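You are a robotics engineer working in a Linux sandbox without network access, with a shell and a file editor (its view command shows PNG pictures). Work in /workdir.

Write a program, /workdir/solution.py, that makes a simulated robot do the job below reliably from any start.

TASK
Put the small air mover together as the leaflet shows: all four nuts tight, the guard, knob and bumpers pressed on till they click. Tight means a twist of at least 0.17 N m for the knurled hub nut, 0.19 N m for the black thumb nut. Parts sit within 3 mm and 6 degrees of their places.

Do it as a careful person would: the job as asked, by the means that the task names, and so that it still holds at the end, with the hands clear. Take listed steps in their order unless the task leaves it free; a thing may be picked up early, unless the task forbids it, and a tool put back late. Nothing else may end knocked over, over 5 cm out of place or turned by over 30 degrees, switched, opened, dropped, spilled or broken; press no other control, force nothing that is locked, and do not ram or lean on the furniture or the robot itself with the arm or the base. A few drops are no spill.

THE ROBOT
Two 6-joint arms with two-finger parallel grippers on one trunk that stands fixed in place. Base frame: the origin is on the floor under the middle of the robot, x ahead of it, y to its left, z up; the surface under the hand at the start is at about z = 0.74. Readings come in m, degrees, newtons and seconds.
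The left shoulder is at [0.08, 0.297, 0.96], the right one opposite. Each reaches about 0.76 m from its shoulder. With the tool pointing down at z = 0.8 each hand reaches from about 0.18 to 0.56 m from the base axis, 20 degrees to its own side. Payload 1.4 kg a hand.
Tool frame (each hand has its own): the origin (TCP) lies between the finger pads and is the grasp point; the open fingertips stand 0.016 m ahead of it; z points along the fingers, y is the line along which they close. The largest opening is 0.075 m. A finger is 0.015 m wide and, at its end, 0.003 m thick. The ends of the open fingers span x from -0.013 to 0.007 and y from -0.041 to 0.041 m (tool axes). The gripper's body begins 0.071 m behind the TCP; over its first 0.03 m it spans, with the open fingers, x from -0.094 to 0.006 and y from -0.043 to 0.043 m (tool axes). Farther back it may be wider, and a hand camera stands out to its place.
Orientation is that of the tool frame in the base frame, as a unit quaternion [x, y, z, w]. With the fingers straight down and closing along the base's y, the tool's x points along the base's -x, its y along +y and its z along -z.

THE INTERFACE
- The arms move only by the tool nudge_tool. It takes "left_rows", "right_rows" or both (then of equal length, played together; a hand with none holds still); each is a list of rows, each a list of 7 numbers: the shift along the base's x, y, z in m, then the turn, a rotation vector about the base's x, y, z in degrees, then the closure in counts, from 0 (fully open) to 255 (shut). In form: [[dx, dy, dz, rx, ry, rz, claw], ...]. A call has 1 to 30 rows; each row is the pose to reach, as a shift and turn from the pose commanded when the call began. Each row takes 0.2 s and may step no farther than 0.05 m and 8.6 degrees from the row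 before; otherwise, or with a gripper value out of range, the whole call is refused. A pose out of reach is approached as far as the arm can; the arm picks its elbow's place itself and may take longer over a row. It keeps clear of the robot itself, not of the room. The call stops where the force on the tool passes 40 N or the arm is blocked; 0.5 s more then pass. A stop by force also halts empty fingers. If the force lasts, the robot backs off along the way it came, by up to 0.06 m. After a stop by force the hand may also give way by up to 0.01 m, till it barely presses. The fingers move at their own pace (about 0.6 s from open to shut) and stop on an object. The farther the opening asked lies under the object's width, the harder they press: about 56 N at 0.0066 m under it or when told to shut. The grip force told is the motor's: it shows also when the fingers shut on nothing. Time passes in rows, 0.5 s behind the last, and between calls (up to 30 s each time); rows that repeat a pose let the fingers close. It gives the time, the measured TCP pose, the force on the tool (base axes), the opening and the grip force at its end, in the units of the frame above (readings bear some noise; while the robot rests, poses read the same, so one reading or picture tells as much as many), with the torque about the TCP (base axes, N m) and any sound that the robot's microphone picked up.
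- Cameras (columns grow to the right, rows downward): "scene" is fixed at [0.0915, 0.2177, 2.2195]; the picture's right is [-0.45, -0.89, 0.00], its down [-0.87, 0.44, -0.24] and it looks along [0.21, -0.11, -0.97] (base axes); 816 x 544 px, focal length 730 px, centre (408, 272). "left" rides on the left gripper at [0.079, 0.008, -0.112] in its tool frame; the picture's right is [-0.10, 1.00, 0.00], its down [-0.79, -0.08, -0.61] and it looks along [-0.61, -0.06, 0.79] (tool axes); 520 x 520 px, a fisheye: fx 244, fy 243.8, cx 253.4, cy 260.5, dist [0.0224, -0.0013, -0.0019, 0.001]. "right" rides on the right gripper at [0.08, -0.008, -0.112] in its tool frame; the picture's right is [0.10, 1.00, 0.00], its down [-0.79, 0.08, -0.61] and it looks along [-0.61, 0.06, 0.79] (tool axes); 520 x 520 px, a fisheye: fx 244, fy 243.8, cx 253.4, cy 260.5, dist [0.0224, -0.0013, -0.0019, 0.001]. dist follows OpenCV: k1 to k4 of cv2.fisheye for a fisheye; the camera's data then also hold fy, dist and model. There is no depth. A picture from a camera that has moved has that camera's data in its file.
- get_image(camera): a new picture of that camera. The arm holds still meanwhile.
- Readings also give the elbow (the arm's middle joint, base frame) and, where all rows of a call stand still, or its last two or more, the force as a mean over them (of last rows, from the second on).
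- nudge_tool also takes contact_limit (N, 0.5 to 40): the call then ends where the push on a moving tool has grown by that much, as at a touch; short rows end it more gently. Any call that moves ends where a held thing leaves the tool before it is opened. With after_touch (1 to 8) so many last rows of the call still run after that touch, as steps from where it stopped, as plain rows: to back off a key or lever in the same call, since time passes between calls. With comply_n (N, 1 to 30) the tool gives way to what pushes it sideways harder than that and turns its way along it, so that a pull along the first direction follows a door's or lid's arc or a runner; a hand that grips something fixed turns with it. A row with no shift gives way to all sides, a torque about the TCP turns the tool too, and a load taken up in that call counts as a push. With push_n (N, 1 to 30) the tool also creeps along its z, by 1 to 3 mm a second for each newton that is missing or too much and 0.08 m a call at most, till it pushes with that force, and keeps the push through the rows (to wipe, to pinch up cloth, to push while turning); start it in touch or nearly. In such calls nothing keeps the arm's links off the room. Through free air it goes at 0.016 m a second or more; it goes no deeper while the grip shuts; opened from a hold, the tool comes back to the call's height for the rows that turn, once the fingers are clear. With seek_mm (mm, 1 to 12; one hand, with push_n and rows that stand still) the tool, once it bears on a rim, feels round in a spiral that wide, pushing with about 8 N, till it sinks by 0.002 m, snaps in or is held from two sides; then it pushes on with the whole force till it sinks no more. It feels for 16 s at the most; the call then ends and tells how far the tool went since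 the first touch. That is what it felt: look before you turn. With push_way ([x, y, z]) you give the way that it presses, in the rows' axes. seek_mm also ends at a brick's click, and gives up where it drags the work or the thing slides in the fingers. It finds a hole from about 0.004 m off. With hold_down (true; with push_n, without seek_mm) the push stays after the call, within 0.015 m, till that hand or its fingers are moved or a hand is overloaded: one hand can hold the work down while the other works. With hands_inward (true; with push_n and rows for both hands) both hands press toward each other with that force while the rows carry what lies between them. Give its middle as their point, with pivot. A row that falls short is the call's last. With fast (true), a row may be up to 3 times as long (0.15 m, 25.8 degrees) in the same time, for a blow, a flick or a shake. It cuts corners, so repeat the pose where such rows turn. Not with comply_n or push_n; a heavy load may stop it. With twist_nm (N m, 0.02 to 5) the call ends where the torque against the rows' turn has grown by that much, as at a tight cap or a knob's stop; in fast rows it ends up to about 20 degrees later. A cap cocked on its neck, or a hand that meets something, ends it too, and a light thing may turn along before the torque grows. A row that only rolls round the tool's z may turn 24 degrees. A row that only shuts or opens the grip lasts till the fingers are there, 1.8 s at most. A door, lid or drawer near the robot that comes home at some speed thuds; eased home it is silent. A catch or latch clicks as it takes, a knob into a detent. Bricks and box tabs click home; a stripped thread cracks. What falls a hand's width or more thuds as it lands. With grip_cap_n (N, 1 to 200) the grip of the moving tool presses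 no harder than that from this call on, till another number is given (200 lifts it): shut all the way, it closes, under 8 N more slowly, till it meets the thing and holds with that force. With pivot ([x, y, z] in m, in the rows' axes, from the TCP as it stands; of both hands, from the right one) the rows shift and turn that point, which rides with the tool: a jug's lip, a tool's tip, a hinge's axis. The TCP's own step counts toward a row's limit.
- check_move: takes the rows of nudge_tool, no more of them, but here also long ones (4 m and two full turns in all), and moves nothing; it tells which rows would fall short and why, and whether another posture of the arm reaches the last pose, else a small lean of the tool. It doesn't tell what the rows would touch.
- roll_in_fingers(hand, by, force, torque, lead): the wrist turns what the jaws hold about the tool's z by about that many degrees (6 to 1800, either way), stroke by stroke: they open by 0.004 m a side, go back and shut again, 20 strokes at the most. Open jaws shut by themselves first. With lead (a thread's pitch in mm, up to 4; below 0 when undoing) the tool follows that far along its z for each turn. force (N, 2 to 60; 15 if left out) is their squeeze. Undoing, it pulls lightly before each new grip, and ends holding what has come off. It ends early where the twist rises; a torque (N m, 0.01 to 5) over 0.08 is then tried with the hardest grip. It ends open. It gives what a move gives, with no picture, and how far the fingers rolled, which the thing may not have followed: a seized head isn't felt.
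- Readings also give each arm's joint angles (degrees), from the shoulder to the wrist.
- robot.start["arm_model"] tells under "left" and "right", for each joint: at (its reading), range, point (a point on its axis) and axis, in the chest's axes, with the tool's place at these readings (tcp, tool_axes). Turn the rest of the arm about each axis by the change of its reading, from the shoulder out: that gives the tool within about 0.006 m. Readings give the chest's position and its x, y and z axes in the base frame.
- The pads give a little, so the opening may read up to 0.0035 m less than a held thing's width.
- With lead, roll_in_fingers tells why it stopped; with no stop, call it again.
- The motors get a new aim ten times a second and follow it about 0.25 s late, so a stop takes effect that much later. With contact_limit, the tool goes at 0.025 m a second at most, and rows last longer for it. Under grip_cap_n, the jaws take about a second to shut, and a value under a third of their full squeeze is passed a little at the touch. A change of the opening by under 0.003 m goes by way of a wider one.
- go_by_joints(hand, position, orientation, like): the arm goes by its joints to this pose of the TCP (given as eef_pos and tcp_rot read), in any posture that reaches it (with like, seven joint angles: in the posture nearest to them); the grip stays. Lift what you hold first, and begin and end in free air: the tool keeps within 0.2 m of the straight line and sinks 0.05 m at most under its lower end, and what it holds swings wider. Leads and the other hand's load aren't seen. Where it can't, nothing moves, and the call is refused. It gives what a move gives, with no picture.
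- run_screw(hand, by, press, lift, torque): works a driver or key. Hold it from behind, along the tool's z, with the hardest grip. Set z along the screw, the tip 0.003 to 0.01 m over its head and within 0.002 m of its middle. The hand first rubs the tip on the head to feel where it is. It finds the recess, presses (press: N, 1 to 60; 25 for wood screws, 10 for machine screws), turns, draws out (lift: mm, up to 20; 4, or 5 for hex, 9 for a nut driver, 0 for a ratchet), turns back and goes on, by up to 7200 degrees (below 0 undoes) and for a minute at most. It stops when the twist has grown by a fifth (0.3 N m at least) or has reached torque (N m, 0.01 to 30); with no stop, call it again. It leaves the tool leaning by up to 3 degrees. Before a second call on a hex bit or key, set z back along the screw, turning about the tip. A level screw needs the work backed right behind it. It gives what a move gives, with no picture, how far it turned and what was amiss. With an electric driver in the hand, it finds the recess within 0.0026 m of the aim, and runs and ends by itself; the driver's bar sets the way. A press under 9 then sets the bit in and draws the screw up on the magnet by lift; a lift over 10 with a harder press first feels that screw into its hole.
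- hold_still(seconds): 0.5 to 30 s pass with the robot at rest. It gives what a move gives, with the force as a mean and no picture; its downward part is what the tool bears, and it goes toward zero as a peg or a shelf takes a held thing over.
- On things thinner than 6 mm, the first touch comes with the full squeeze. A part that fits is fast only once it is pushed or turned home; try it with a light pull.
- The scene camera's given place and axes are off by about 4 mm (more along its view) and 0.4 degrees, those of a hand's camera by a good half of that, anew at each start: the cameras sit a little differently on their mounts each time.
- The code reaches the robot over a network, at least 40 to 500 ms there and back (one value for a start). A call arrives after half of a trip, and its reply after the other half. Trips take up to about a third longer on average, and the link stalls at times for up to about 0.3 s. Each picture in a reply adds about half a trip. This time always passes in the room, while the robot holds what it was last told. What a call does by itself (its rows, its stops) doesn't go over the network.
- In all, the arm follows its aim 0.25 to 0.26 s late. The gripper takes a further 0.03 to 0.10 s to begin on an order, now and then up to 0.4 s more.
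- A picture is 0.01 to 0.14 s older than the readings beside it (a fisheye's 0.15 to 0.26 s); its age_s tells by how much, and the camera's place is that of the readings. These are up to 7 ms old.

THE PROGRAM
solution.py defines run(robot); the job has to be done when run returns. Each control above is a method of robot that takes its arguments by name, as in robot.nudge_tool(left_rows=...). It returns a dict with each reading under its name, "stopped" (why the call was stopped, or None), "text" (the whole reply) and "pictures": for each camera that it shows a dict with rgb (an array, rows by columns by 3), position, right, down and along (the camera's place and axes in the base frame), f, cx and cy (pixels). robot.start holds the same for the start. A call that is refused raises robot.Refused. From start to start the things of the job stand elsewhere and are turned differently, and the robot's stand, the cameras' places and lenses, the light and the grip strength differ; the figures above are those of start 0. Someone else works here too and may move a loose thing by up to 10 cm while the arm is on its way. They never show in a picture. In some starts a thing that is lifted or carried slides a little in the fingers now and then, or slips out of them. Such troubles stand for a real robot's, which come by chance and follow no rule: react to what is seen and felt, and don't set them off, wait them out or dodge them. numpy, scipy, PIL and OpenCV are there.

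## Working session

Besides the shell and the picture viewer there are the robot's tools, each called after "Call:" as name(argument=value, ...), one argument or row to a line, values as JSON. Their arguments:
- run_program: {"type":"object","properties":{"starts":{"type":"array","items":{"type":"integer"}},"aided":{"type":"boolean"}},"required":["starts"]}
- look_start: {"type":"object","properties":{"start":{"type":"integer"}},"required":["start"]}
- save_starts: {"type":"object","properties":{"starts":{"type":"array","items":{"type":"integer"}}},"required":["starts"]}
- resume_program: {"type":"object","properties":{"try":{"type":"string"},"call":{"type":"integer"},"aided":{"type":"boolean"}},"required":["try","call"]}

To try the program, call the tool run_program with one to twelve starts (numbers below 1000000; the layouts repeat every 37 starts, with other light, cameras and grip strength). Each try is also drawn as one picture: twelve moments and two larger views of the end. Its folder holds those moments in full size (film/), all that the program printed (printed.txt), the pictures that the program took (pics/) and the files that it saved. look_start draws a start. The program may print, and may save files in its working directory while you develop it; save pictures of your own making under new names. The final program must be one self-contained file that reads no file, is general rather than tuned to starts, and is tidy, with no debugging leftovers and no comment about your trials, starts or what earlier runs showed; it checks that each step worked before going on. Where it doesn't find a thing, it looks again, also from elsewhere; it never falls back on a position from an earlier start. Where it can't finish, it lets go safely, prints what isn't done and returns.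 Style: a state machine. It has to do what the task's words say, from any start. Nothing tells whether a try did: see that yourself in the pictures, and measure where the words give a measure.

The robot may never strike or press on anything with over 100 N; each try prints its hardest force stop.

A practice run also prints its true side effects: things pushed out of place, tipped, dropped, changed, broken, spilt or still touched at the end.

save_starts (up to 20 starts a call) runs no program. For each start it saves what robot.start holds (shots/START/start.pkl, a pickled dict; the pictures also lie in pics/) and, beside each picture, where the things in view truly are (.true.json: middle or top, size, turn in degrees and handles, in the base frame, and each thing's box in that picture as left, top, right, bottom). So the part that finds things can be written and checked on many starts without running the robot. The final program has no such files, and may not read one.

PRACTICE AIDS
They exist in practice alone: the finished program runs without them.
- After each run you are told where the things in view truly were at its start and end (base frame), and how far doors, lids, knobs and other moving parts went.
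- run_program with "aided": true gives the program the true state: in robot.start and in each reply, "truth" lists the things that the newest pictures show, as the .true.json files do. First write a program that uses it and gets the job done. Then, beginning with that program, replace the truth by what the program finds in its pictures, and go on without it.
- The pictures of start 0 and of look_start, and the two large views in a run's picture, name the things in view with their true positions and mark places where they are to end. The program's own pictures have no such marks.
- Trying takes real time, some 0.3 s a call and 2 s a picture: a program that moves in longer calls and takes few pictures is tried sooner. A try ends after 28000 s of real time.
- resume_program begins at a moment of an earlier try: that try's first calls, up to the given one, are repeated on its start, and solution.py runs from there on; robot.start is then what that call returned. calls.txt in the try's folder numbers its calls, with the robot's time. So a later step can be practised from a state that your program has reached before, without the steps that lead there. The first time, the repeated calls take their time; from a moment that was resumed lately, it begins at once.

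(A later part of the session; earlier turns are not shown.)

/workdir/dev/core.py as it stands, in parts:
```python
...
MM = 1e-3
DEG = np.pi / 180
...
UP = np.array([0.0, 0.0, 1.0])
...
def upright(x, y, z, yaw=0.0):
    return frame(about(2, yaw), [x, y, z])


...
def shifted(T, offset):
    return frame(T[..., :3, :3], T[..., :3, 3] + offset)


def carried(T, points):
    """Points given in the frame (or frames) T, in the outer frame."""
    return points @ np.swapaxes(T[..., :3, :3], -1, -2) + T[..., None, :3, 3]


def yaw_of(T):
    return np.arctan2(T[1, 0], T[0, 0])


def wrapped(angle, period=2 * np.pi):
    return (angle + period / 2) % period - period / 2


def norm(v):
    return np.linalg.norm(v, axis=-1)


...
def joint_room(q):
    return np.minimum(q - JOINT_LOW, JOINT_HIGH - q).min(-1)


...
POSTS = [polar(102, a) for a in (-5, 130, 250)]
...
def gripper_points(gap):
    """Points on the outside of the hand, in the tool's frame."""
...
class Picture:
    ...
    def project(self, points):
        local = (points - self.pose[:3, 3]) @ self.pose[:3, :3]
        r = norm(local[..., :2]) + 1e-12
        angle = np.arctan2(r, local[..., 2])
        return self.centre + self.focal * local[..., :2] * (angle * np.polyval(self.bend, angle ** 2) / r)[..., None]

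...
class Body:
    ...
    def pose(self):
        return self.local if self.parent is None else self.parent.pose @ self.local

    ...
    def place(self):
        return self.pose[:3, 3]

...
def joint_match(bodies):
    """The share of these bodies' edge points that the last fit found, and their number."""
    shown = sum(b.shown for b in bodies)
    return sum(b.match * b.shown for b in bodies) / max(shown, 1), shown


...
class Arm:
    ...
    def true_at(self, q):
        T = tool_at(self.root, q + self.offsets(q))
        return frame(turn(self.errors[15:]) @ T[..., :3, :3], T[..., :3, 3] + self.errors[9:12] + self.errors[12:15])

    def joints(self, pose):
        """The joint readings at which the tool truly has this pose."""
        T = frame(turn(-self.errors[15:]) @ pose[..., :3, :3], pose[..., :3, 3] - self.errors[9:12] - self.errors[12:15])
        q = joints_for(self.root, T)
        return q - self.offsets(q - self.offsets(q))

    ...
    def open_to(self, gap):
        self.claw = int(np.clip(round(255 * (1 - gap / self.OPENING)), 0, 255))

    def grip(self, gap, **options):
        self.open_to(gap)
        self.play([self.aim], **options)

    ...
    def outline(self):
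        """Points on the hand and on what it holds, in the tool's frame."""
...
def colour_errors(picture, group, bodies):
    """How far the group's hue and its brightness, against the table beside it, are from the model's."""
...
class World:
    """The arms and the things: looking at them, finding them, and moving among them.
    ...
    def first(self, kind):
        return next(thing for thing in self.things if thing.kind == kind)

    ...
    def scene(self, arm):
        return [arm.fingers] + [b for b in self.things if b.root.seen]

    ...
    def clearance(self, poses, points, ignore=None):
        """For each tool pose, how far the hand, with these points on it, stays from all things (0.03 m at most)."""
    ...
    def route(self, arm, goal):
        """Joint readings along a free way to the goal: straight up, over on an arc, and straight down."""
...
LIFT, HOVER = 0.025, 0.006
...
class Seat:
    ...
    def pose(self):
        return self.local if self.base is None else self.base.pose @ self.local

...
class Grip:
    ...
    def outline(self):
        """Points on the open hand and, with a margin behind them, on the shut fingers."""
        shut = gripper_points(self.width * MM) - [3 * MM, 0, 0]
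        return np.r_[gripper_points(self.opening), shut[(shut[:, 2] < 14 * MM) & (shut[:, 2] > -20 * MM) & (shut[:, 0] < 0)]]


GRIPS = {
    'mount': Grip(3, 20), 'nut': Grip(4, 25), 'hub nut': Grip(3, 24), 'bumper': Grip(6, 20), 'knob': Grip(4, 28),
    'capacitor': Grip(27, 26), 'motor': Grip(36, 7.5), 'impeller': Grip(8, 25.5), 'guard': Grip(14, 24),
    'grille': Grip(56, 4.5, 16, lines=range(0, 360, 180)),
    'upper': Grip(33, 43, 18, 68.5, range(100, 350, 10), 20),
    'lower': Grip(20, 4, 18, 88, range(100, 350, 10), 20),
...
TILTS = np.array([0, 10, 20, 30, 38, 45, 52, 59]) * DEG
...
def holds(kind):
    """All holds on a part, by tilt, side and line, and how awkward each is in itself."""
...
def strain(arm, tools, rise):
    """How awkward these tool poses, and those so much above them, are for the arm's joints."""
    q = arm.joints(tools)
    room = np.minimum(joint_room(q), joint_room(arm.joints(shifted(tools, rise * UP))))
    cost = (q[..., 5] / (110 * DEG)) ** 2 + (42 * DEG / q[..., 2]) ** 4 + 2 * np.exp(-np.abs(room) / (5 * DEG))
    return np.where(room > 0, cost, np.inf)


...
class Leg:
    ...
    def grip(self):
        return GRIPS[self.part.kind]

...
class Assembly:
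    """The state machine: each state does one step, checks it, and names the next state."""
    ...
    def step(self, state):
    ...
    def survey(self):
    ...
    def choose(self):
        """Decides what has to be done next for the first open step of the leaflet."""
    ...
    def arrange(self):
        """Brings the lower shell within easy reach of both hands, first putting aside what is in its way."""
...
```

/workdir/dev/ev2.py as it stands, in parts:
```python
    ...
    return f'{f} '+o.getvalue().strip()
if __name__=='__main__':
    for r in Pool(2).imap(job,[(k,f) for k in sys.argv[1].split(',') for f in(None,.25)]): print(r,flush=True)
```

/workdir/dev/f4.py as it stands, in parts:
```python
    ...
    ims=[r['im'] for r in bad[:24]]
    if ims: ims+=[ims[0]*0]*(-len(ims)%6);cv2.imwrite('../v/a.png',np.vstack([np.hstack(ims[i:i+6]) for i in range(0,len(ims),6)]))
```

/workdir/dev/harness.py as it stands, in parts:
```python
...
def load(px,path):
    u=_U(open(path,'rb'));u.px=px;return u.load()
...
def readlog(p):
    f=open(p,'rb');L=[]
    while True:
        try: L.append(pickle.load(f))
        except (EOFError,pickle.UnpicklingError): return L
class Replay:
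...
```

```bash
cd /workdir/dev; grep -l SKIP ../runs/020_start*/out.txt; for d in ../runs/020_start*; do echo "== $d"; grep -v '^ *#\|^@\|^END\|^The air' $d/out.txt | cut -c1-160; done; python ins.py 020 | cut -c1-200; grep -h STOP ../runs/020_start*/out.txt | grep -v 'torque grew' | sed 's/; the commanded.*//' | cut -c1-220 | head -20
```

```text
../runs/020_start27/out.txt
== ../runs/020_start20
hub nut, insert: the part does not go home on its seat
== ../runs/020_start21
mount, grasp: the fingers met something
== ../runs/020_start22
== ../runs/020_start23
impeller, carry: the right arm was stopped on its way
impeller, carry: the right arm was stopped on its way
hub nut, carry: the part has slipped from the fingers
== ../runs/020_start24
== ../runs/020_start25
== ../runs/020_start26
mount, insert: the part does not go home on its seat
upper, choose: no hand can take the part to its seat
upper, choose: no hand can take the part to its seat
upper, choose: no hand can take the part to its seat
upper, choose: no hand can take the part to its seat
upper, choose: no hand can take the part to its seat
upper, choose: no hand can take the part to its seat
upper, choose: no hand can take the part to its seat
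upper, choose: no hand can take the part to its seat
upper, choose: no hand can take the part to its seat
Not done: upper, nut, nut, nut, bumper, bumper, bumper, guard
== ../runs/020_start27
hub nut, insert: the part does not go home on its seat
nut, search: the nut is not to be found
nut, search: the nut is not to be found
bumper, grasp: the jaws did not shut on the part
bumper, grasp: the jaws did not shut on the part
bumper, grasp: the jaws did not shut on the part
bumper, grasp: the jaws did not shut on the part
== ../runs/020_start28
hub nut, insert: the part does not go home on its seat
hub nut, insert: the part does not go home on its seat
== ../runs/020_start29
== ../runs/020_start30
== ../runs/020_start31
nut, insert: the part does not go home on its seat
bumper down 18 / 19   bumper flat 6 / 7   | Fz ok [ 0.7  2.2  6.  13.5] bad [11.7 12.1 13.2 14.9]
capacitor down 9 / 9   capacitor flat 3 / 3   | Fz ok [0.6 1.6 2.1 2.2] bad [0. 0. 0. 0.]
grille down 6 / 6   grille flat 6 / 6   | Fz ok [0.4 1.9 2.7 2.9] bad [0. 0. 0. 0.]
guard down 2 / 2   guard flat 0 / 0   | Fz ok [3.6 4.3 4.9 5. ] bad [0. 0. 0. 0.]
hub nut down 0 / 0   hub nut flat 8 / 16   | Fz ok [ 1.3  2.6  7.6 11.3] bad [-0.8  1.2  3.3 14.3]
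impeller down 11 / 11   impeller flat 1 / 1   | Fz ok [-0.3  0.9  1.5  1.5] bad [0. 0. 0. 0.]
knob down 8 / 8   knob flat 4 / 4   | Fz ok [1.  1.8 2.5 2.5] bad [0. 0. 0. 0.]
motor down 4 / 4   motor flat 7 / 8   | Fz ok [-2.  -1.4  1.3  3. ] bad [9.4 9.4 9.4 9.4]
mount down 20 / 24   mount flat 10 / 13   | Fz ok [0.4 1.6 2.5 3.6] bad [ 5.7  9.8 12.  17.5]
nut down 1 / 1   nut flat 26 / 32   | Fz ok [0.8 2.6 5.4 7.5] bad [ 1.   1.3  2.6 10.1]
upper down 8 / 8   upper flat 3 / 3   | Fz ok [-2.  -0.9  0.   0.4] bad [0. 0. 0. 0.]
  #28 t67 l 12r [ 48.83   5.18 -64.95] 12d c180.0  -> [376.6  22.2 844. ] F[-4.   1.5 12.1] Mz-0.06 g22.7/0 STOP stopped in row 4 (left hand): the force on the tool passed its limit at 47 N (the readings are from after t
  #226 t432 r 15r [-221.53  298.95   81.21] 16d c212.0  -> [ 594.3 -172.   891.1] F[-5.4 -3.  -2.1] Mz0.02 g12.6/0 STOP stopped in row 9 (right hand): the held thing left the tool
  #237 t449 r 13r [-215.09  225.28   83.69] 16d c212.0  -> [ 565.8 -129.4  891.4] F[-6.2 -2.9 -1.5] Mz-0.04 g12.8/0 STOP stopped in row 8 (right hand): the held thing left the tool
  #266 t498 r 1r [ 2.66 -2.85 -7.1 ] 1d c218.0  -> [ 568.4 -638.1  779.6] F[ 3.2 -2.2 -0.1] Mz-0.01 g10.5/0 STOP stopped in row 1 (right hand): the held thing left the tool
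  #555 t1045 l 26r [-3.28 -3.03 -2.22] 72d c255.0 {'fast': False, 'twist_nm': 0.27} -> [478.6  66.5 856.8] F[-2.2  1.1  0.3] Mz-0.04 g0.2/40 STOP stopped in row 26 (left hand): the held thing left the tool
  #543 t1074 l 26r [ 0.09 -1.93 -2.11] 71d c255.0 {'fast': False, 'twist_nm': 0.27} -> [475.3  65.5 855.7] F[-0.1  0.8 -0.7] Mz-0.07 g0.2/41 STOP stopped in row 25 (left hand): the held thing left the tool
```

```bash
cd /workdir/dev; grep -n -B12 -A16 'STOP.*force' ../runs/020_start21/out.txt | sed 's/; the commanded.*//' | cut -c1-230 | head -60; echo; grep '^@' ../runs/020_start26/out.txt | tail -32 | cut -c1-170
```

```text
20-  #20 look r fin0.83/32 low0.75/742 gri0.87/28
21-  #21 t51 r 10r [ -48.48 -238.34   -1.58] 39d c0.0  -> [ 352.2 -504.2  922.3] F[-3.6  3.  -0.7] Mz-0.03 g74.8/0  
22-  #22 look r fin0.69/38 low0.75/159 gri0.76/57
23-  #23 t54 r 6r [-88.78  35.5   40.88] 6d c0.0  -> [ 265.6 -468.7  962.3] F[ 2.7 -1.3  1.2] Mz0.06 g74.8/0  
24-  #24 t57 l 16r [ -61.07 -425.55  -62.58] 70d c0.0  -> [201.3  51.3 899.2] F[-1.  -0.6  2. ] Mz-0.04 g75.1/0  
25-  #25 look l fin0.75/37 low0.79/196
26-@ 0-25 t0+57 cpu18 mount SURVEY unseen [] bounds [ 0.33 -0.61  0.69  0.45]
27-@ 25-25 t57+0 cpu0 mount CHOOSE 
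28-@ 25-25 t57+0 cpu3 mount ARRANGE lower l20 cost 1.2 from [ 0.45 -0.06] to [ 0.43 -0.01] dyaw -60
29-  #26 t65 l 11r [226.81 -24.94 -67.83] 51d c180.0  -> [379.1  23.8 842.6] F[-13.4   0.1  28.2] Mz-0.26 g22.1/0  
30-  #27 look l fin0.84/37 low0.80/611
31-@ 25-27 t57+7 cpu1 mount REACH 
32:  #28 t67 l 12r [ 48.83   5.18 -64.95] 12d c180.0  -> [376.6  22.2 844. ] F[-4.   1.5 12.1] Mz-0.06 g22.7/0 STOP stopped in row 4 (left hand): the force on the tool passed its limit at 47 N (the readings are from after the stop
33-mount, grasp: the fingers met something
34-@ 27-28 t65+2 cpu0 mount GRASP BAD gap 22.7
35-  #29 t68 l 1r [0. 0. 0.] 0d c180.0  -> [376.1  22.  844.2] F[-5.3  2.9 11.3] Mz-0.05 g22.7/0  
36-  #30 t68 l 1r [0. 0. 0.] 0d c134.0 {'grip_cap_n': 200} -> [374.1  26.  844.6] F[-3.1  2.1 11.7] Mz-0.07 g35.5/0  
37-  #31 t70 l 6r [-1.02  0.84 42.13] 0d c134.0  -> [377.5  25.5 875.9] F[-0.1  0.2 -3.1] Mz-0.01 g35.3/0  
38-  #32 look l fin0.84/38 low0.82/633
39-@ 28-32 t67+3 cpu1 mount RECOVER 
40-@ 32-32 t70+0 cpu0 mount CHOOSE 
41-@ 32-32 t70+0 cpu1 mount ARRANGE lower l20 cost 1.2 from [ 0.45 -0.05] to [ 0.43 -0.01] dyaw -60
42-  #33 t74 l 7r [ 51.3    2.5  -56.03] 14d c180.0  -> [426.9  28.2 825.4] F[-0.6 -0.2  2.1] Mz-0.03 g22.7/0  
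43-  #34 look l fin0.85/35 low0.77/666
44-@ 32-34 t70+4 cpu1 mount REACH 
45-  #35 t77 l 7r [ -2.57  -4.13 -44.69] 2d c180.0  -> [426.3  25.8 780.8] F[-0.6  0.8  2.4] Mz0.0 g22.7/0  
46-  #36 look l fin0.85/33 low0.74/446
47-  #37 t78 l 1r [0. 0. 0.] 0d c255.0 {'grip_cap_n': 200} -> [426.   26.1 780.7] F[ 1.7 -3.   5.6] Mz-0.21 g4.5/57  
48-@ 34-37 t74+4 cpu1 mount GRASP gap 4.5

@ 372-374 t623+5 cpu0 grille REACH 
@ 374-378 t628+5 cpu0 grille GRASP gap 4.1
@ 378-379 t633+4 cpu0 grille CARRY 
@ 379-382 t637+3 cpu2 grille ALIGN miss [ 0.28  0.78 42.36] skew [0.47 0.19] m0.72/76
@ 382-386 t640+6 cpu1 grille INSERT miss [ 0.75  0.76 -0.89] skew [0.03 0.  ] m0.71/26
@ 386-390 t646+4 cpu1 grille RELEASE miss [0.84 0.52 0.  ] skew [0.17 0.  ] m0.69/60
@ 390-390 t650+0 cpu0 upper CHOOSE 
@ 390-394 t650+5 cpu2 upper RECOVER 
@ 394-394 t655+0 cpu0 upper CHOOSE BAD 
@ 394-398 t655+6 cpu3 upper RECOVER 
@ 398-398 t661+0 cpu0 upper CHOOSE BAD 
@ 398-402 t661+6 cpu2 upper RECOVER 
@ 402-402 t667+0 cpu0 upper CHOOSE BAD 
@ 402-406 t667+5 cpu1 upper RECOVER 
@ 406-406 t672+0 cpu0 upper CHOOSE BAD 
@ 406-410 t672+5 cpu1 upper RECOVER 
@ 410-410 t677+0 cpu0 upper CHOOSE 
@ 410-417 t677+16 cpu3 upper SEARCH 
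@ 417-417 t694+0 cpu0 upper CHOOSE BAD 
@ 417-421 t694+5 cpu1 upper RECOVER 
@ 421-421 t699+0 cpu0 upper CHOOSE 
@ 421-427 t699+11 cpu3 upper SEARCH 
@ 427-427 t710+0 cpu0 upper CHOOSE BAD 
@ 427-431 t710+5 cpu1 upper RECOVER 
@ 431-431 t715+0 cpu0 upper CHOOSE 
@ 431-438 t715+12 cpu2 upper SEARCH 
@ 438-438 t728+0 cpu0 upper CHOOSE BAD 
@ 438-442 t728+5 cpu1 upper RECOVER 
@ 442-442 t732+0 cpu0 upper CHOOSE 
@ 442-448 t732+11 cpu2 upper SEARCH 
@ 448-448 t743+0 cpu0 upper CHOOSE BAD 
@ 448-449 t743+6 cpu0 upper FINISH 
```

```bash
cd /workdir/dev; grep '^@\|^[a-z]' ../runs/020_start27/out.txt | sed -n '/upper RELEASE/,$p' | cut -c1-150 | head -90; grep 'SURVEY' ../runs/020_start27/out.txt
```

```text
@ 426-430 t762+5 cpu1 upper RELEASE miss [ 0.06 -0.58  0.  ] skew [ 0.2  -0.47] m0.76/490
@ 430-430 t767+0 cpu0 nut CHOOSE nut r0 cost 1.1 from [ 0.46 -0.25] to seat dyaw -54
@ 430-433 t767+9 cpu1 nut REACH 
@ 433-437 t776+6 cpu1 nut GRASP gap 24.9
@ 437-438 t782+3 cpu0 nut CARRY 
@ 438-441 t785+3 cpu3 nut ALIGN miss [ 0.27  0.63 13.24] skew [0.24 0.  ] m0.84/29
@ 441-444 t788+5 cpu0 nut FEEL miss [-2.68  2.79 10.05] skew [0.58 0.  ] m0.84/29
@ 444-449 t794+5 cpu4 nut ALIGN miss [ 0.59  0.75 11.44] skew [0.02 0.  ] m0.85/28
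@ 449-452 t799+4 cpu2 nut INSERT miss [ 0.8  -0.4  -2.14] skew [0.36 0.  ] m0.83/28 deeper 4.7
@ 452-456 t802+5 cpu1 nut RELEASE miss [ 0.44 -0.7   0.  ] skew [0.24 0.  ] m0.68/44
@ 456-456 t808+0 cpu0 nut CHOOSE 
@ 456-522 t808+147 cpu11 nut SCREW turned 2262 z -6.0 m0.69
@ 522-522 t955+0 cpu0 nut CHOOSE nut l10 cost 1.3 from [0.32 0.16] to seat dyaw -64
@ 522-525 t955+13 cpu2 nut REACH 
@ 525-529 t968+7 cpu1 nut GRASP gap 23.8
@ 529-530 t975+3 cpu0 nut CARRY 
@ 530-541 t978+15 cpu10 nut ALIGN miss [ 0.97  0.25 11.52] skew [0.06 0.  ] m0.87/28
@ 541-544 t993+6 cpu0 nut FEEL miss [ 3.92  1.19 12.96] skew [0.12 0.  ] m0.87/28
@ 544-549 t999+6 cpu5 nut ALIGN miss [-0.82 -0.74 10.69] skew [0.08 0.  ] m0.87/28
@ 549-552 t1005+6 cpu0 nut INSERT miss [ 2.29  0.42 12.87] skew [1.03 0.  ] m0.87/28 deeper 2.0
@ 552-555 t1010+4 cpu4 nut ALIGN miss [ 0.92 -1.24 11.76] skew [0.25 0.  ] m0.86/28
@ 555-558 t1014+4 cpu1 nut INSERT miss [ 0.41 -0.6  -1.59] skew [0.27 0.  ] m0.84/28 deeper 4.3
@ 558-562 t1018+5 cpu1 nut RELEASE miss [ 0.17 -0.36  0.  ] skew [0.21 0.  ] m0.81/47
@ 562-562 t1023+0 cpu0 nut CHOOSE 
@ 562-631 t1023+145 cpu7 nut SCREW turned 2258 z -6.2 m0.72
@ 631-631 t1168+0 cpu0 nut CHOOSE 
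nut, search: the nut is not to be found
@ 631-732 t1168+236 cpu66 nut SEARCH BAD 
@ 732-736 t1403+5 cpu0 nut RECOVER 
@ 736-736 t1408+0 cpu0 nut CHOOSE 
nut, search: the nut is not to be found
@ 736-838 t1408+226 cpu54 nut SEARCH BAD 
@ SKIP nut
@ 841-841 t1639+0 cpu0 bumper CHOOSE bumper l30 cost 6.9 from [ 0.53 -0.01] to seat dyaw -64
@ 841-844 t1639+9 cpu2 bumper REACH 
bumper, grasp: the jaws did not shut on the part
@ 844-848 t1648+7 cpu2 bumper GRASP BAD gap 14.6
@ 848-852 t1656+4 cpu3 bumper RECOVER 
@ 852-852 t1659+0 cpu0 bumper CHOOSE bumper r20 cost 8.7 from [ 0.53 -0.01] to seat dyaw -64
@ 852-855 t1659+13 cpu1 bumper REACH 
bumper, grasp: the jaws did not shut on the part
@ 855-858 t1672+5 cpu1 bumper GRASP BAD gap 25.0
@ 858-862 t1677+4 cpu1 bumper RECOVER 
@ 862-862 t1680+0 cpu0 bumper CHOOSE 
@ 862-864 t1680+4 cpu3 bumper SEARCH 
@ 864-864 t1684+0 cpu2 bumper CHOOSE bumper l30 cost 11.1 from [ 0.53 -0.01] to seat dyaw -64
@ 864-867 t1684+13 cpu2 bumper REACH 
bumper, grasp: the jaws did not shut on the part
@ 867-870 t1697+6 cpu2 bumper GRASP BAD gap 14.6
@ 870-874 t1704+4 cpu3 bumper RECOVER 
@ 874-874 t1708+0 cpu0 bumper CHOOSE bumper r20 cost 13.2 from [ 0.53 -0.01] to seat dyaw -64
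@ 874-877 t1708+13 cpu1 bumper REACH 
bumper, grasp: the jaws did not shut on the part
@ 877-881 t1720+6 cpu1 bumper GRASP BAD gap 24.9
@ 881-885 t1726+4 cpu1 bumper RECOVER 
@ 885-885 t1730+0 cpu0 bumper CHOOSE 
@ 885-887 t1730+4 cpu3 bumper SEARCH 
@ 887-887 t1734+0 cpu2 bumper CHOOSE bumper l52 cost 16.4 from [ 0.52 -0.02] to [ 0.35 -0.29] dyaw 1
@ 887-890 t1734+14 cpu3 bumper REACH 
@ 890-890 t1748+0 cpu0 bumper CHOOSE bumper r10 cost 2.6 from [0.34 0.1 ] to seat dyaw -67
@ 890-893 t1748+15 cpu1 bumper REACH 
@ 893-897 t1763+5 cpu1 bumper GRASP gap 18.9
@ 897-898 t1768+3 cpu0 bumper CARRY 
@ 898-903 t1772+6 cpu5 bumper ALIGN miss [-0.03  0.21 11.93] skew [0.17 0.  ] m0.82/21
@ 903-906 t1778+6 cpu0 bumper INSERT miss [ 0.07 -0.19 -2.22] skew [0.33 0.  ] m0.82/21
@ 906-910 t1784+4 cpu2 bumper RELEASE miss [ 0.26 -0.01  0.  ] skew [0.13 0.  ] m0.74/34
@ 910-910 t1787+0 cpu0 bumper CHOOSE bumper l10 cost 2.6 from [0.31 0.21] to seat dyaw -65
@ 910-913 t1787+9 cpu1 bumper REACH 
@ 913-918 t1797+8 cpu1 bumper GRASP gap 18.5
@ 918-919 t1805+3 cpu0 bumper CARRY 
@ 919-922 t1808+4 cpu3 bumper ALIGN miss [ 0.39 -1.34 14.29] skew [0.39 0.  ] m0.81/19
@ 922-924 t1811+4 cpu0 bumper INSERT miss [ 0.23 -0.52 -0.63] skew [0.15 0.  ] m0.81/19
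@ 924-928 t1815+3 cpu1 bumper RELEASE miss [ 0.07 -0.43  0.  ] skew [0.13 0.  ] m0.81/40
@ 928-928 t1819+0 cpu0 bumper CHOOSE bumper l30 cost 5.2 from [0.36 0.4 ] to seat dyaw -64
@ 928-930 t1819+6 cpu0 bumper REACH 
@ 930-935 t1825+6 cpu0 bumper GRASP gap 19.0
@ 935-936 t1831+5 cpu0 bumper CARRY 
@ 936-941 t1836+5 cpu4 bumper ALIGN miss [ 1.3  -0.26 14.79] skew [0.15 0.  ] m0.79/23
@ 941-943 t1841+4 cpu0 bumper INSERT miss [-1.31 -1.62 -0.86] skew [0.4 0. ] m0.79/23
@ 943-947 t1845+3 cpu1 bumper RELEASE miss [-0.31 -1.64  0.  ] skew [0.14 0.  ] m0.81/20
@ 947-947 t1849+0 cpu0 guard CHOOSE guard r10 cost 0.3 from [ 0.45 -0.54] to seat dyaw -62
@ 947-950 t1849+10 cpu0 guard REACH 
@ 950-954 t1858+5 cpu0 guard GRASP gap 24.4
@ 954-955 t1863+4 cpu0 guard CARRY 
@ 955-962 t1868+8 cpu6 guard ALIGN miss [ 0.08 -0.02 12.45] skew [0.19 0.  ] m0.57/117
@ 962-963 t1876+3 cpu0 guard INSERT miss [-0.29  0.38 -1.14] skew [0.53 0.  ] m0.57/117
@ 963-967 t1879+4 cpu1 guard RELEASE miss [-0.15 -0.14  0.  ] skew [0.17 0.  ] m0.68/98
@ 967-967 t1883+0 cpu0 guard CHOOSE 
@ 967-968 t1883+5 cpu0 guard FINISH 
@ 0-63 t0+133 cpu44 mount SURVEY unseen ['nut'] bounds [ 0.28 -0.67  0.63  0.32]
```

View /workdir/runs/020_start21/ov/027.jpg

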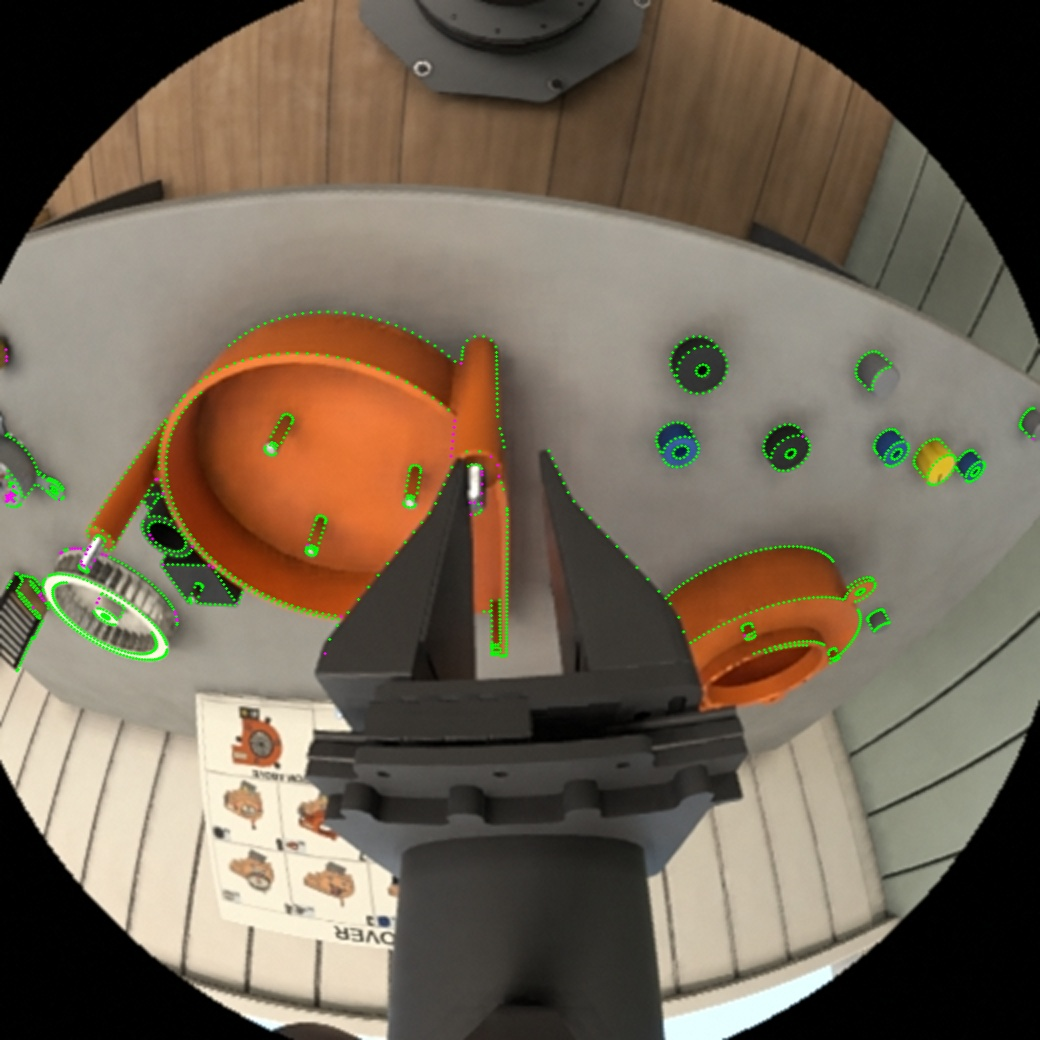

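```bash
cd /workdir/dev; export OMP_NUM_THREADS=1 OPENBLAS_NUM_THREADS=1; ls ../runs/020_start21/snap | head -3; python - <<'E' 2>&1 | cut -c1-200 | tail -60
from harness import *
from core import *
A,st=load(None,'../runs/020_start21/snap/0025.pkl')
print(A.choose(),A.arrange());leg=A.leg;arm=leg.arm;w=A.world;arm.open_to(leg.grip.opening)
goal=shifted(leg.part.pose@leg.hold,(leg.overlap+.02)*UP);print(goal[:3,3],arm.pose[:3,3],arm.gap,arm.aimed_gap)
q=w.route(arm,goal);P=arm.true_at(q);pts=arm.outline()
c=w.clearance(P,pts);c2=w.clearance(P,gripper_points(arm.aimed_gap))
for p,a,b in zip(P,c,c2): print(p[:3,3]*1e3,round(a*1e3),round(b*1e3))
print('posts',carried(A.shell.pose,np.array([[*p,103] for p in POSTS])*MM)*1e3)
E
```

```text
0025.pkl
0032.pkl
0043.pkl
State.ARRANGE State.REACH
[0.42 0.03 0.83] [0.2  0.05 0.9 ] 0.0751 0.02205882352941176
[209.07  50.01 896.1 ] 16 25
[217.6   46.6  893.77] 22 30
[226.25  43.38 891.36] 30 30
[235.01  40.36 888.89] 30 30
[243.87  37.54 886.35] 30 30
[252.84  34.94 883.75] 30 30
[261.91  32.54 881.08] 30 30
[271.07  30.37 878.35] 30 30
[280.31  28.41 875.56] 30 30
[289.63  26.68 872.72] 30 30
[299.03  25.18 869.81] 30 30
[308.49  23.92 866.85] 30 30
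[318.    22.88 863.84] 30 30
[327.57  22.09 860.77] 30 30
[337.19  21.54 857.66] 30 26
[346.85  21.24 854.49] 30 15
[356.53  21.18 851.28] 25 5
[366.24  21.37 848.03] 22 1
[375.97  21.82 844.73] 22 1
[385.71  22.52 841.39] 23 0
[395.44  23.47 838.01] 26 7
[405.18  24.68 834.6 ] 30 16
[414.89  26.15 831.15] 30 24
[424.59  27.88 827.67] 30 29
posts [[ 554.93  -52.44  843.01]
 [ 378.7    14.38  843.31]
 [ 429.58 -154.8   843.17]]
```

```bash
cd /workdir/dev; export OMP_NUM_THREADS=1 OPENBLAS_NUM_THREADS=1; cat > w27.py <<'E'
from harness import *
from core import *
import core
rb=Replay('020_start27');A=Assembly(rb);w=A.world
tr=World.trial;tiles=[]
def trial(s,arm,picture,thing,pose):
    r=tr(s,arm,picture,thing,pose)
    if norm(pose[:2,3]-[.538,-.007])<.03:
        print(rb.k,arm.name[0],thing.kind,'guess',pose[:2,3],'fit',thing.place[:2],'r%.2f'%r,'m%.2f/%d'%joint_match([thing]),colour_errors(picture,[thing],s.scene(arm)),'d%.2f'%norm(thing.place-arm.camera.place),arm.grey)
    return r
World.trial=trial
lk=World.look
def look(s,arm,*a,**k):
    p=lk(s,arm,*a,**k);c=p.project(np.array([.538,-.007,.748]))
    if norm(c-260)<235 and norm(arm.camera.place-[.538,-.007,.748])<.4:
        im=cv2.getRectSubPix(p.rgb,(60,60),tuple(map(float,c)));im=cv2.resize(im.astype(np.uint8)[::-1,::-1,::-1],None,fx=3,fy=3,interpolation=cv2.INTER_CUBIC);cv2.putText(im,str(rb.k),(3,14),0,.5,(0,255,255),1);tiles.append(im)
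        print(rb.k,[(b.kind,round(b.match,2),b.shown,colour_errors(p,[b],s.scene(arm)) if b.seen else 0) for b in s.things if norm(b.place[:2]-[.538,-.007])<.03])
    return p
World.look=look
try: A.survey()
except Exception as e: print(repr(e))
tiles=tiles[:18];tiles+=[tiles[0]*0]*(-len(tiles)%6);cv2.imwrite('../v/a.png',np.vstack([np.hstack(tiles[i:i+6]) for i in range(0,len(tiles),6)]))
E
python w27.py 2>&1 | cut -c1-200 | head -50
```

```text
2 l nut guess [0.53 0.  ] fit [ 0.54 -0.  ] r0.00 m0.86/48 [0.01 0.43] d0.42 [192. 186. 175.]
2 l bumper guess [0.53 0.  ] fit [0.53 0.  ] r0.77 m0.77/26 [0.05 0.17] d0.41 [192. 186. 175.]
4 [('bumper', np.float64(0.62), 24, array([0.04, 0.24], dtype=float32))]
15 [('bumper', np.float64(0.67), 24, array([0.02, 0.36], dtype=float32))]
34 [('bumper', np.float64(0.45), 26, array([0.05, 0.18], dtype=float32))]
36 [('bumper', 0.0, 0, array([inf, inf]))]
38 [('bumper', np.float64(0.63), 24, array([0.02, 0.3 ], dtype=float32))]
53 [('bumper', np.float64(0.57), 26, array([0.07, 0.66], dtype=float32))]
55 [('bumper', np.float64(0.61), 26, array([0.03, 0.38], dtype=float32))]
57 [('bumper', 0.0, 0, array([inf, inf]))]
59 [('bumper', np.float64(0.6), 24, array([0.03, 0.41], dtype=float32))]
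```

View /workdir/v/a.png

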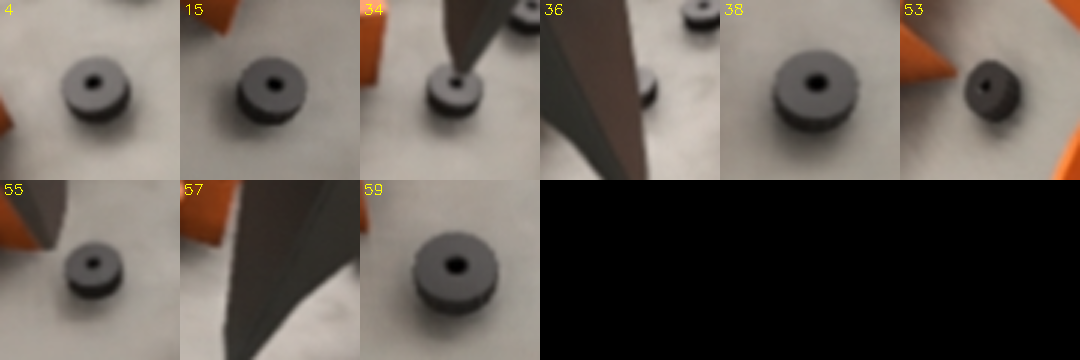

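```bash
cd /workdir/dev; export OMP_NUM_THREADS=1 OPENBLAS_NUM_THREADS=1; python - <<'E' 2>&1 | cut -c1-200 | tail -60
from harness import *
from core import *
A,st=load(None,'../runs/020_start26/snap/0390.pkl');w=A.world;u=w.first('upper');print(u.pose[:3,3],yaw_of(u.pose)/DEG,u.seen,w.bounds)
tools,own=holds('upper');print('own finite by tilt',np.isfinite(own).sum((1,2)))
for arm in w.arms[:1]:
    T=u.pose@tools;q=arm.joints(T);room=joint_room(q);s=strain(arm,T,LIFT)
    for i,t in enumerate(TILTS):
        for j in range(2):
            ok=np.isfinite(own[i,j]);print(round(t/DEG),j,''.join(('#' if ok[k] else 'r') if np.isfinite(s[i,j,k]) else ('o' if ok[k] else '.') for k in range(36)))
    good=np.isfinite(s)&np.isfinite(own)
    print(w.clearance(T[good],GRIPS['upper'].outline,u)*1e3, s[good], own[good]) if good.any() else 0
E
python - <<'E'
import cv2
im=cv2.imread('/workdir/runs/020_start26/film.png');print(im.shape)
E
ls ../runs/020_start26/film | head -20
```

```text
[0.75 0.17 0.74] 102.84267133453855 True [[ 0.37 -0.71]
 [ 0.87  0.32]]
own finite by tilt [37 38 38 38 38 37 22  0]
0 0 ..........oo...ooooooooo...ooooooo..
0 1 ..........oo...ooooooooo...oooooooo.
10 0 ..........oo...ooooooooo...oooooooo.
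10 1 ..........oo...ooooooooo...oooooooo.
20 0 ..........oo...ooooooooo...oooooooo.
20 1 ..........oo...ooooooooo...oooooooo.
30 0 ..........oo...ooooooooo...oooooooo.
30 1 ..........oo...ooooooooo...oooooooo.
38 0 ..........oo...ooooooooo...oooooooo.
38 1 ..........oo...ooooooooo...oooooooo.
45 0 ..........oo...ooooooooo...oooooooo.
45 1 ..........oo...ooooooooo...ooooooo..
52 0 ..........o.rrro...oo.o....o..o.o.o.
52 1 rrr.......oo....o.ooo.o....oooooo..r
59 0 ...........rrrrrr...................
59 1 rrr..............................rrr
(1000, 1280, 3)
00_0s.png
01_28s.png
02_69s.png
03_96s.png
04_128s.png
05_189s.png
06_235s.png
07_331s.png
08_411s.png
09_507s.png
10_703s.png
11_750s.png
```

```bash
cd /workdir/dev; export OMP_NUM_THREADS=1 OPENBLAS_NUM_THREADS=1; grep '^@.* knob \|^@.*ARRANGE' ../runs/020_start24/out.txt | cut -c1-150; cat > kn5.py <<'E'
# replays the knob's steps and prints each pointer measurement
from harness import *
from core import *
import core,re,glob
def one(d):
    S=re.findall(r'@ (\d+)-(\d+) \S+ \S+ knob ([A-Z]+)',open(f'../runs/{d}/out.txt').read())
    a,b=int(S[0][0]),int(S[-1][1]);L={e['n']:e for e in readlog(f'../runs/{d}/log.pkl') if a-1<=e['n']<=b}
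    class F:
        Refused=ZeroDivisionError;n=a
        def __getattr__(s,name):
            def f(**k):
                F.n+=1;e=L[F.n];assert e['name']==name;return e['r']
            return f
    f=F();A,st=load(f,f'../runs/{d}/snap/{a:04d}.pkl');w=A.world;knob=w.first('knob');out=[]
    pt=core.pointer_turn
    def g(p,k,bodies):
        r=pt(p,k,bodies);tr=[t for t in L[F.n]['r'].get('truth') or [] if 'knob' in t['name']]
        e=np.degrees(wrapped(yaw_of(k.pose)-np.radians(tr[0]['yaw']))) if tr else np.degrees(yaw_of(k.pose))
        out.append(f"{st.name[:2]}{'*' if k.held else ''}[{e:.1f}{'' if r is None else '%+.1f'%np.degrees(r)}]")
        if len(sys.argv)==2:
            c=p.project(carried(k.pose,np.array([[0,0,.0175]]))[0]);im=cv2.getRectSubPix(p.rgb,(56,56),tuple(map(float,c)));K=5
            im=cv2.resize(im.astype(np.uint8)[:,:,::-1],None,fx=K,fy=K,interpolation=cv2.INTER_CUBIC)
            for q in p.project(carried(k.pose@upright(0,0,0,r or 0),np.array([[0,y,.0176] for y in(0,.013,.016)]))): cv2.circle(im,tuple(np.round((q-c+28)*K-.5).astype(int)),2,(0,0,255),-1)
            tiles.append(im)
        return r
    core.pointer_turn=g
    try:
        while F.n<b: st=C.Assembly.step(A,st)
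    except Exception as e: out.append(repr(e))
    core.pointer_turn=pt
    return d+' '+' '.join(out)
tiles=[]
if __name__=='__main__':
    if len(sys.argv)==2:
        print(one(sys.argv[1]));tiles+=[tiles[0]*0]*(-len(tiles)%4);cv2.imwrite('../v/a.png',np.vstack([np.hstack(tiles[i:i+4]) for i in range(0,len(tiles),4)]))
    else:
        from multiprocessing import Pool
        for r in Pool(2).imap(one,[os.path.basename(x) for x in sys.argv[1:]]): print(r,flush=True)
E
python kn5.py 020_start24 | cut -c1-400; python kn5.py ../runs/019_start* | cut -c1-300
```

```text
@ 22-22 t57+0 cpu10 mount ARRANGE mount r10 cost 5.0 from [ 0.41 -0.04] to [ 0.42 -0.27] dyaw 0
@ 36-36 t94+0 cpu1 mount ARRANGE nut l10 cost 4.7 from [0.49 0.08] to [0.46 0.33] dyaw 0
@ 52-52 t121+0 cpu1 mount ARRANGE bumper l10 cost 4.3 from [0.44 0.08] to [0.42 0.4 ] dyaw 0
@ 67-67 t144+0 cpu1 mount ARRANGE bumper l10 cost 3.8 from [0.49 0.14] to [0.46 0.15] dyaw 0
@ 82-82 t165+0 cpu1 mount ARRANGE lower r30 cost 1.2 from [ 0.58 -0.05] to [0.5  0.02] dyaw 30
@ 95-95 t192+0 cpu1 mount ARRANGE lower r20 cost 0.9 from [0.51 0.02] to [0.49 0.02] dyaw 15
@ 106-106 t209+0 cpu0 mount ARRANGE 
@ 368-368 t660+0 cpu0 knob CHOOSE knob l30 cost 5.4 from [0.47 0.22] to seat dyaw 42
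@ 368-370 t660+7 cpu1 knob REACH 
@ 370-374 t667+7 cpu1 knob GRASP gap 26.7
@ 374-375 t674+4 cpu0 knob CARRY 
@ 375-378 t678+4 cpu3 knob ALIGN miss [-0.31 -1.05 17.44] skew [0.16 0.01] m0.76/26
@ 378-382 t682+7 cpu0 knob INSERT miss [-0.18  0.1  -2.6 ] skew [ 0.5  -0.25] m0.76/26
@ 382-386 t689+4 cpu1 knob RELEASE miss [-0.32  0.22  0.  ] skew [ 0.43 -2.77] m0.72/40
020_start24 RE[-85.4+0.4] GR[-84.9-4.0] AL*[-44.1+9.4] AL*[-43.9-0.4] RE[-44.2-2.6]
019_start13 RE[-3.5+4.1] GR[0.5+0.2] AL*[1.5-0.2] AL*[0.6-0.4] AL*[0.8-0.5] AL*[0.9-0.9] AL*[0.8-0.9] AL*[0.6-1.2] RE[1.4+0.6]
019_start14 RE[-4.4+4.0] GR[-0.5+1.1] AL*[1.5-3.6] AL*[1.5-3.6] AL*[1.5-3.7] RE[1.5-3.2]
019_start16 RE[-1.7+1.9] GR[-0.2+4.1] AL*[4.6-3.5] AL*[4.1-3.4] RE[4.3-3.1]
019_start38 RE[0.8-1.4] GR[-0.7+0.1] AL*[-0.4-0.3] AL*[-1.1-1.3] RE[-0.9+1.1]
019_start39 RE[-0.4+0.6] GR[0.1-0.2] AL*[0.0+1.3] AL*[0.1+0.5] RE[0.2-0.9]
019_start45 RE[1.3-0.4] GR[1.0-0.2] AL*[0.9-0.2] AL*[0.9+0.0] RE[1.0-0.4]
019_start47 RE[-1.8+1.8] GR[-0.0+1.7] AL*[1.7-1.6] AL*[1.8-1.2] RE[2.1-1.6]
019_start5 RE[-0.0-0.4] GR[-0.5+0.9] AL*[0.2+1.3] AL*[0.2+1.4] RE[0.5-0.5]
019_start55 RE[0.2+0.4] GR[0.6+0.5] AL*[0.7-0.8] RE[0.1-0.0] RE[0.0-1.2] GR[-1.1+0.5] AL*[-0.4+0.8] AL*[-0.9+1.6] RE[-0.9+0.8]
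019_start56 RE[0.3-0.3] GR[0.1+0.1] AL*[0.6-0.7] AL*[0.4-0.7] RE[0.7-1.5]
019_start6 RE[1.4-1.0] GR[0.5-1.6] AL*[-1.7+1.6] AL*[-1.4+1.6] RE[-0.7+0.8]
019_start9 RE[86.0-89.6] RE[-3.7+0.5] GR[-3.2] AL*[-4.1-19.5] RE[-22.7+13.7] RE[-9.0+8.9] GR[-0.1-0.2] AL*[0.1+0.9] AL*[-0.9+0.7] RE[-0.5+0.7]
```

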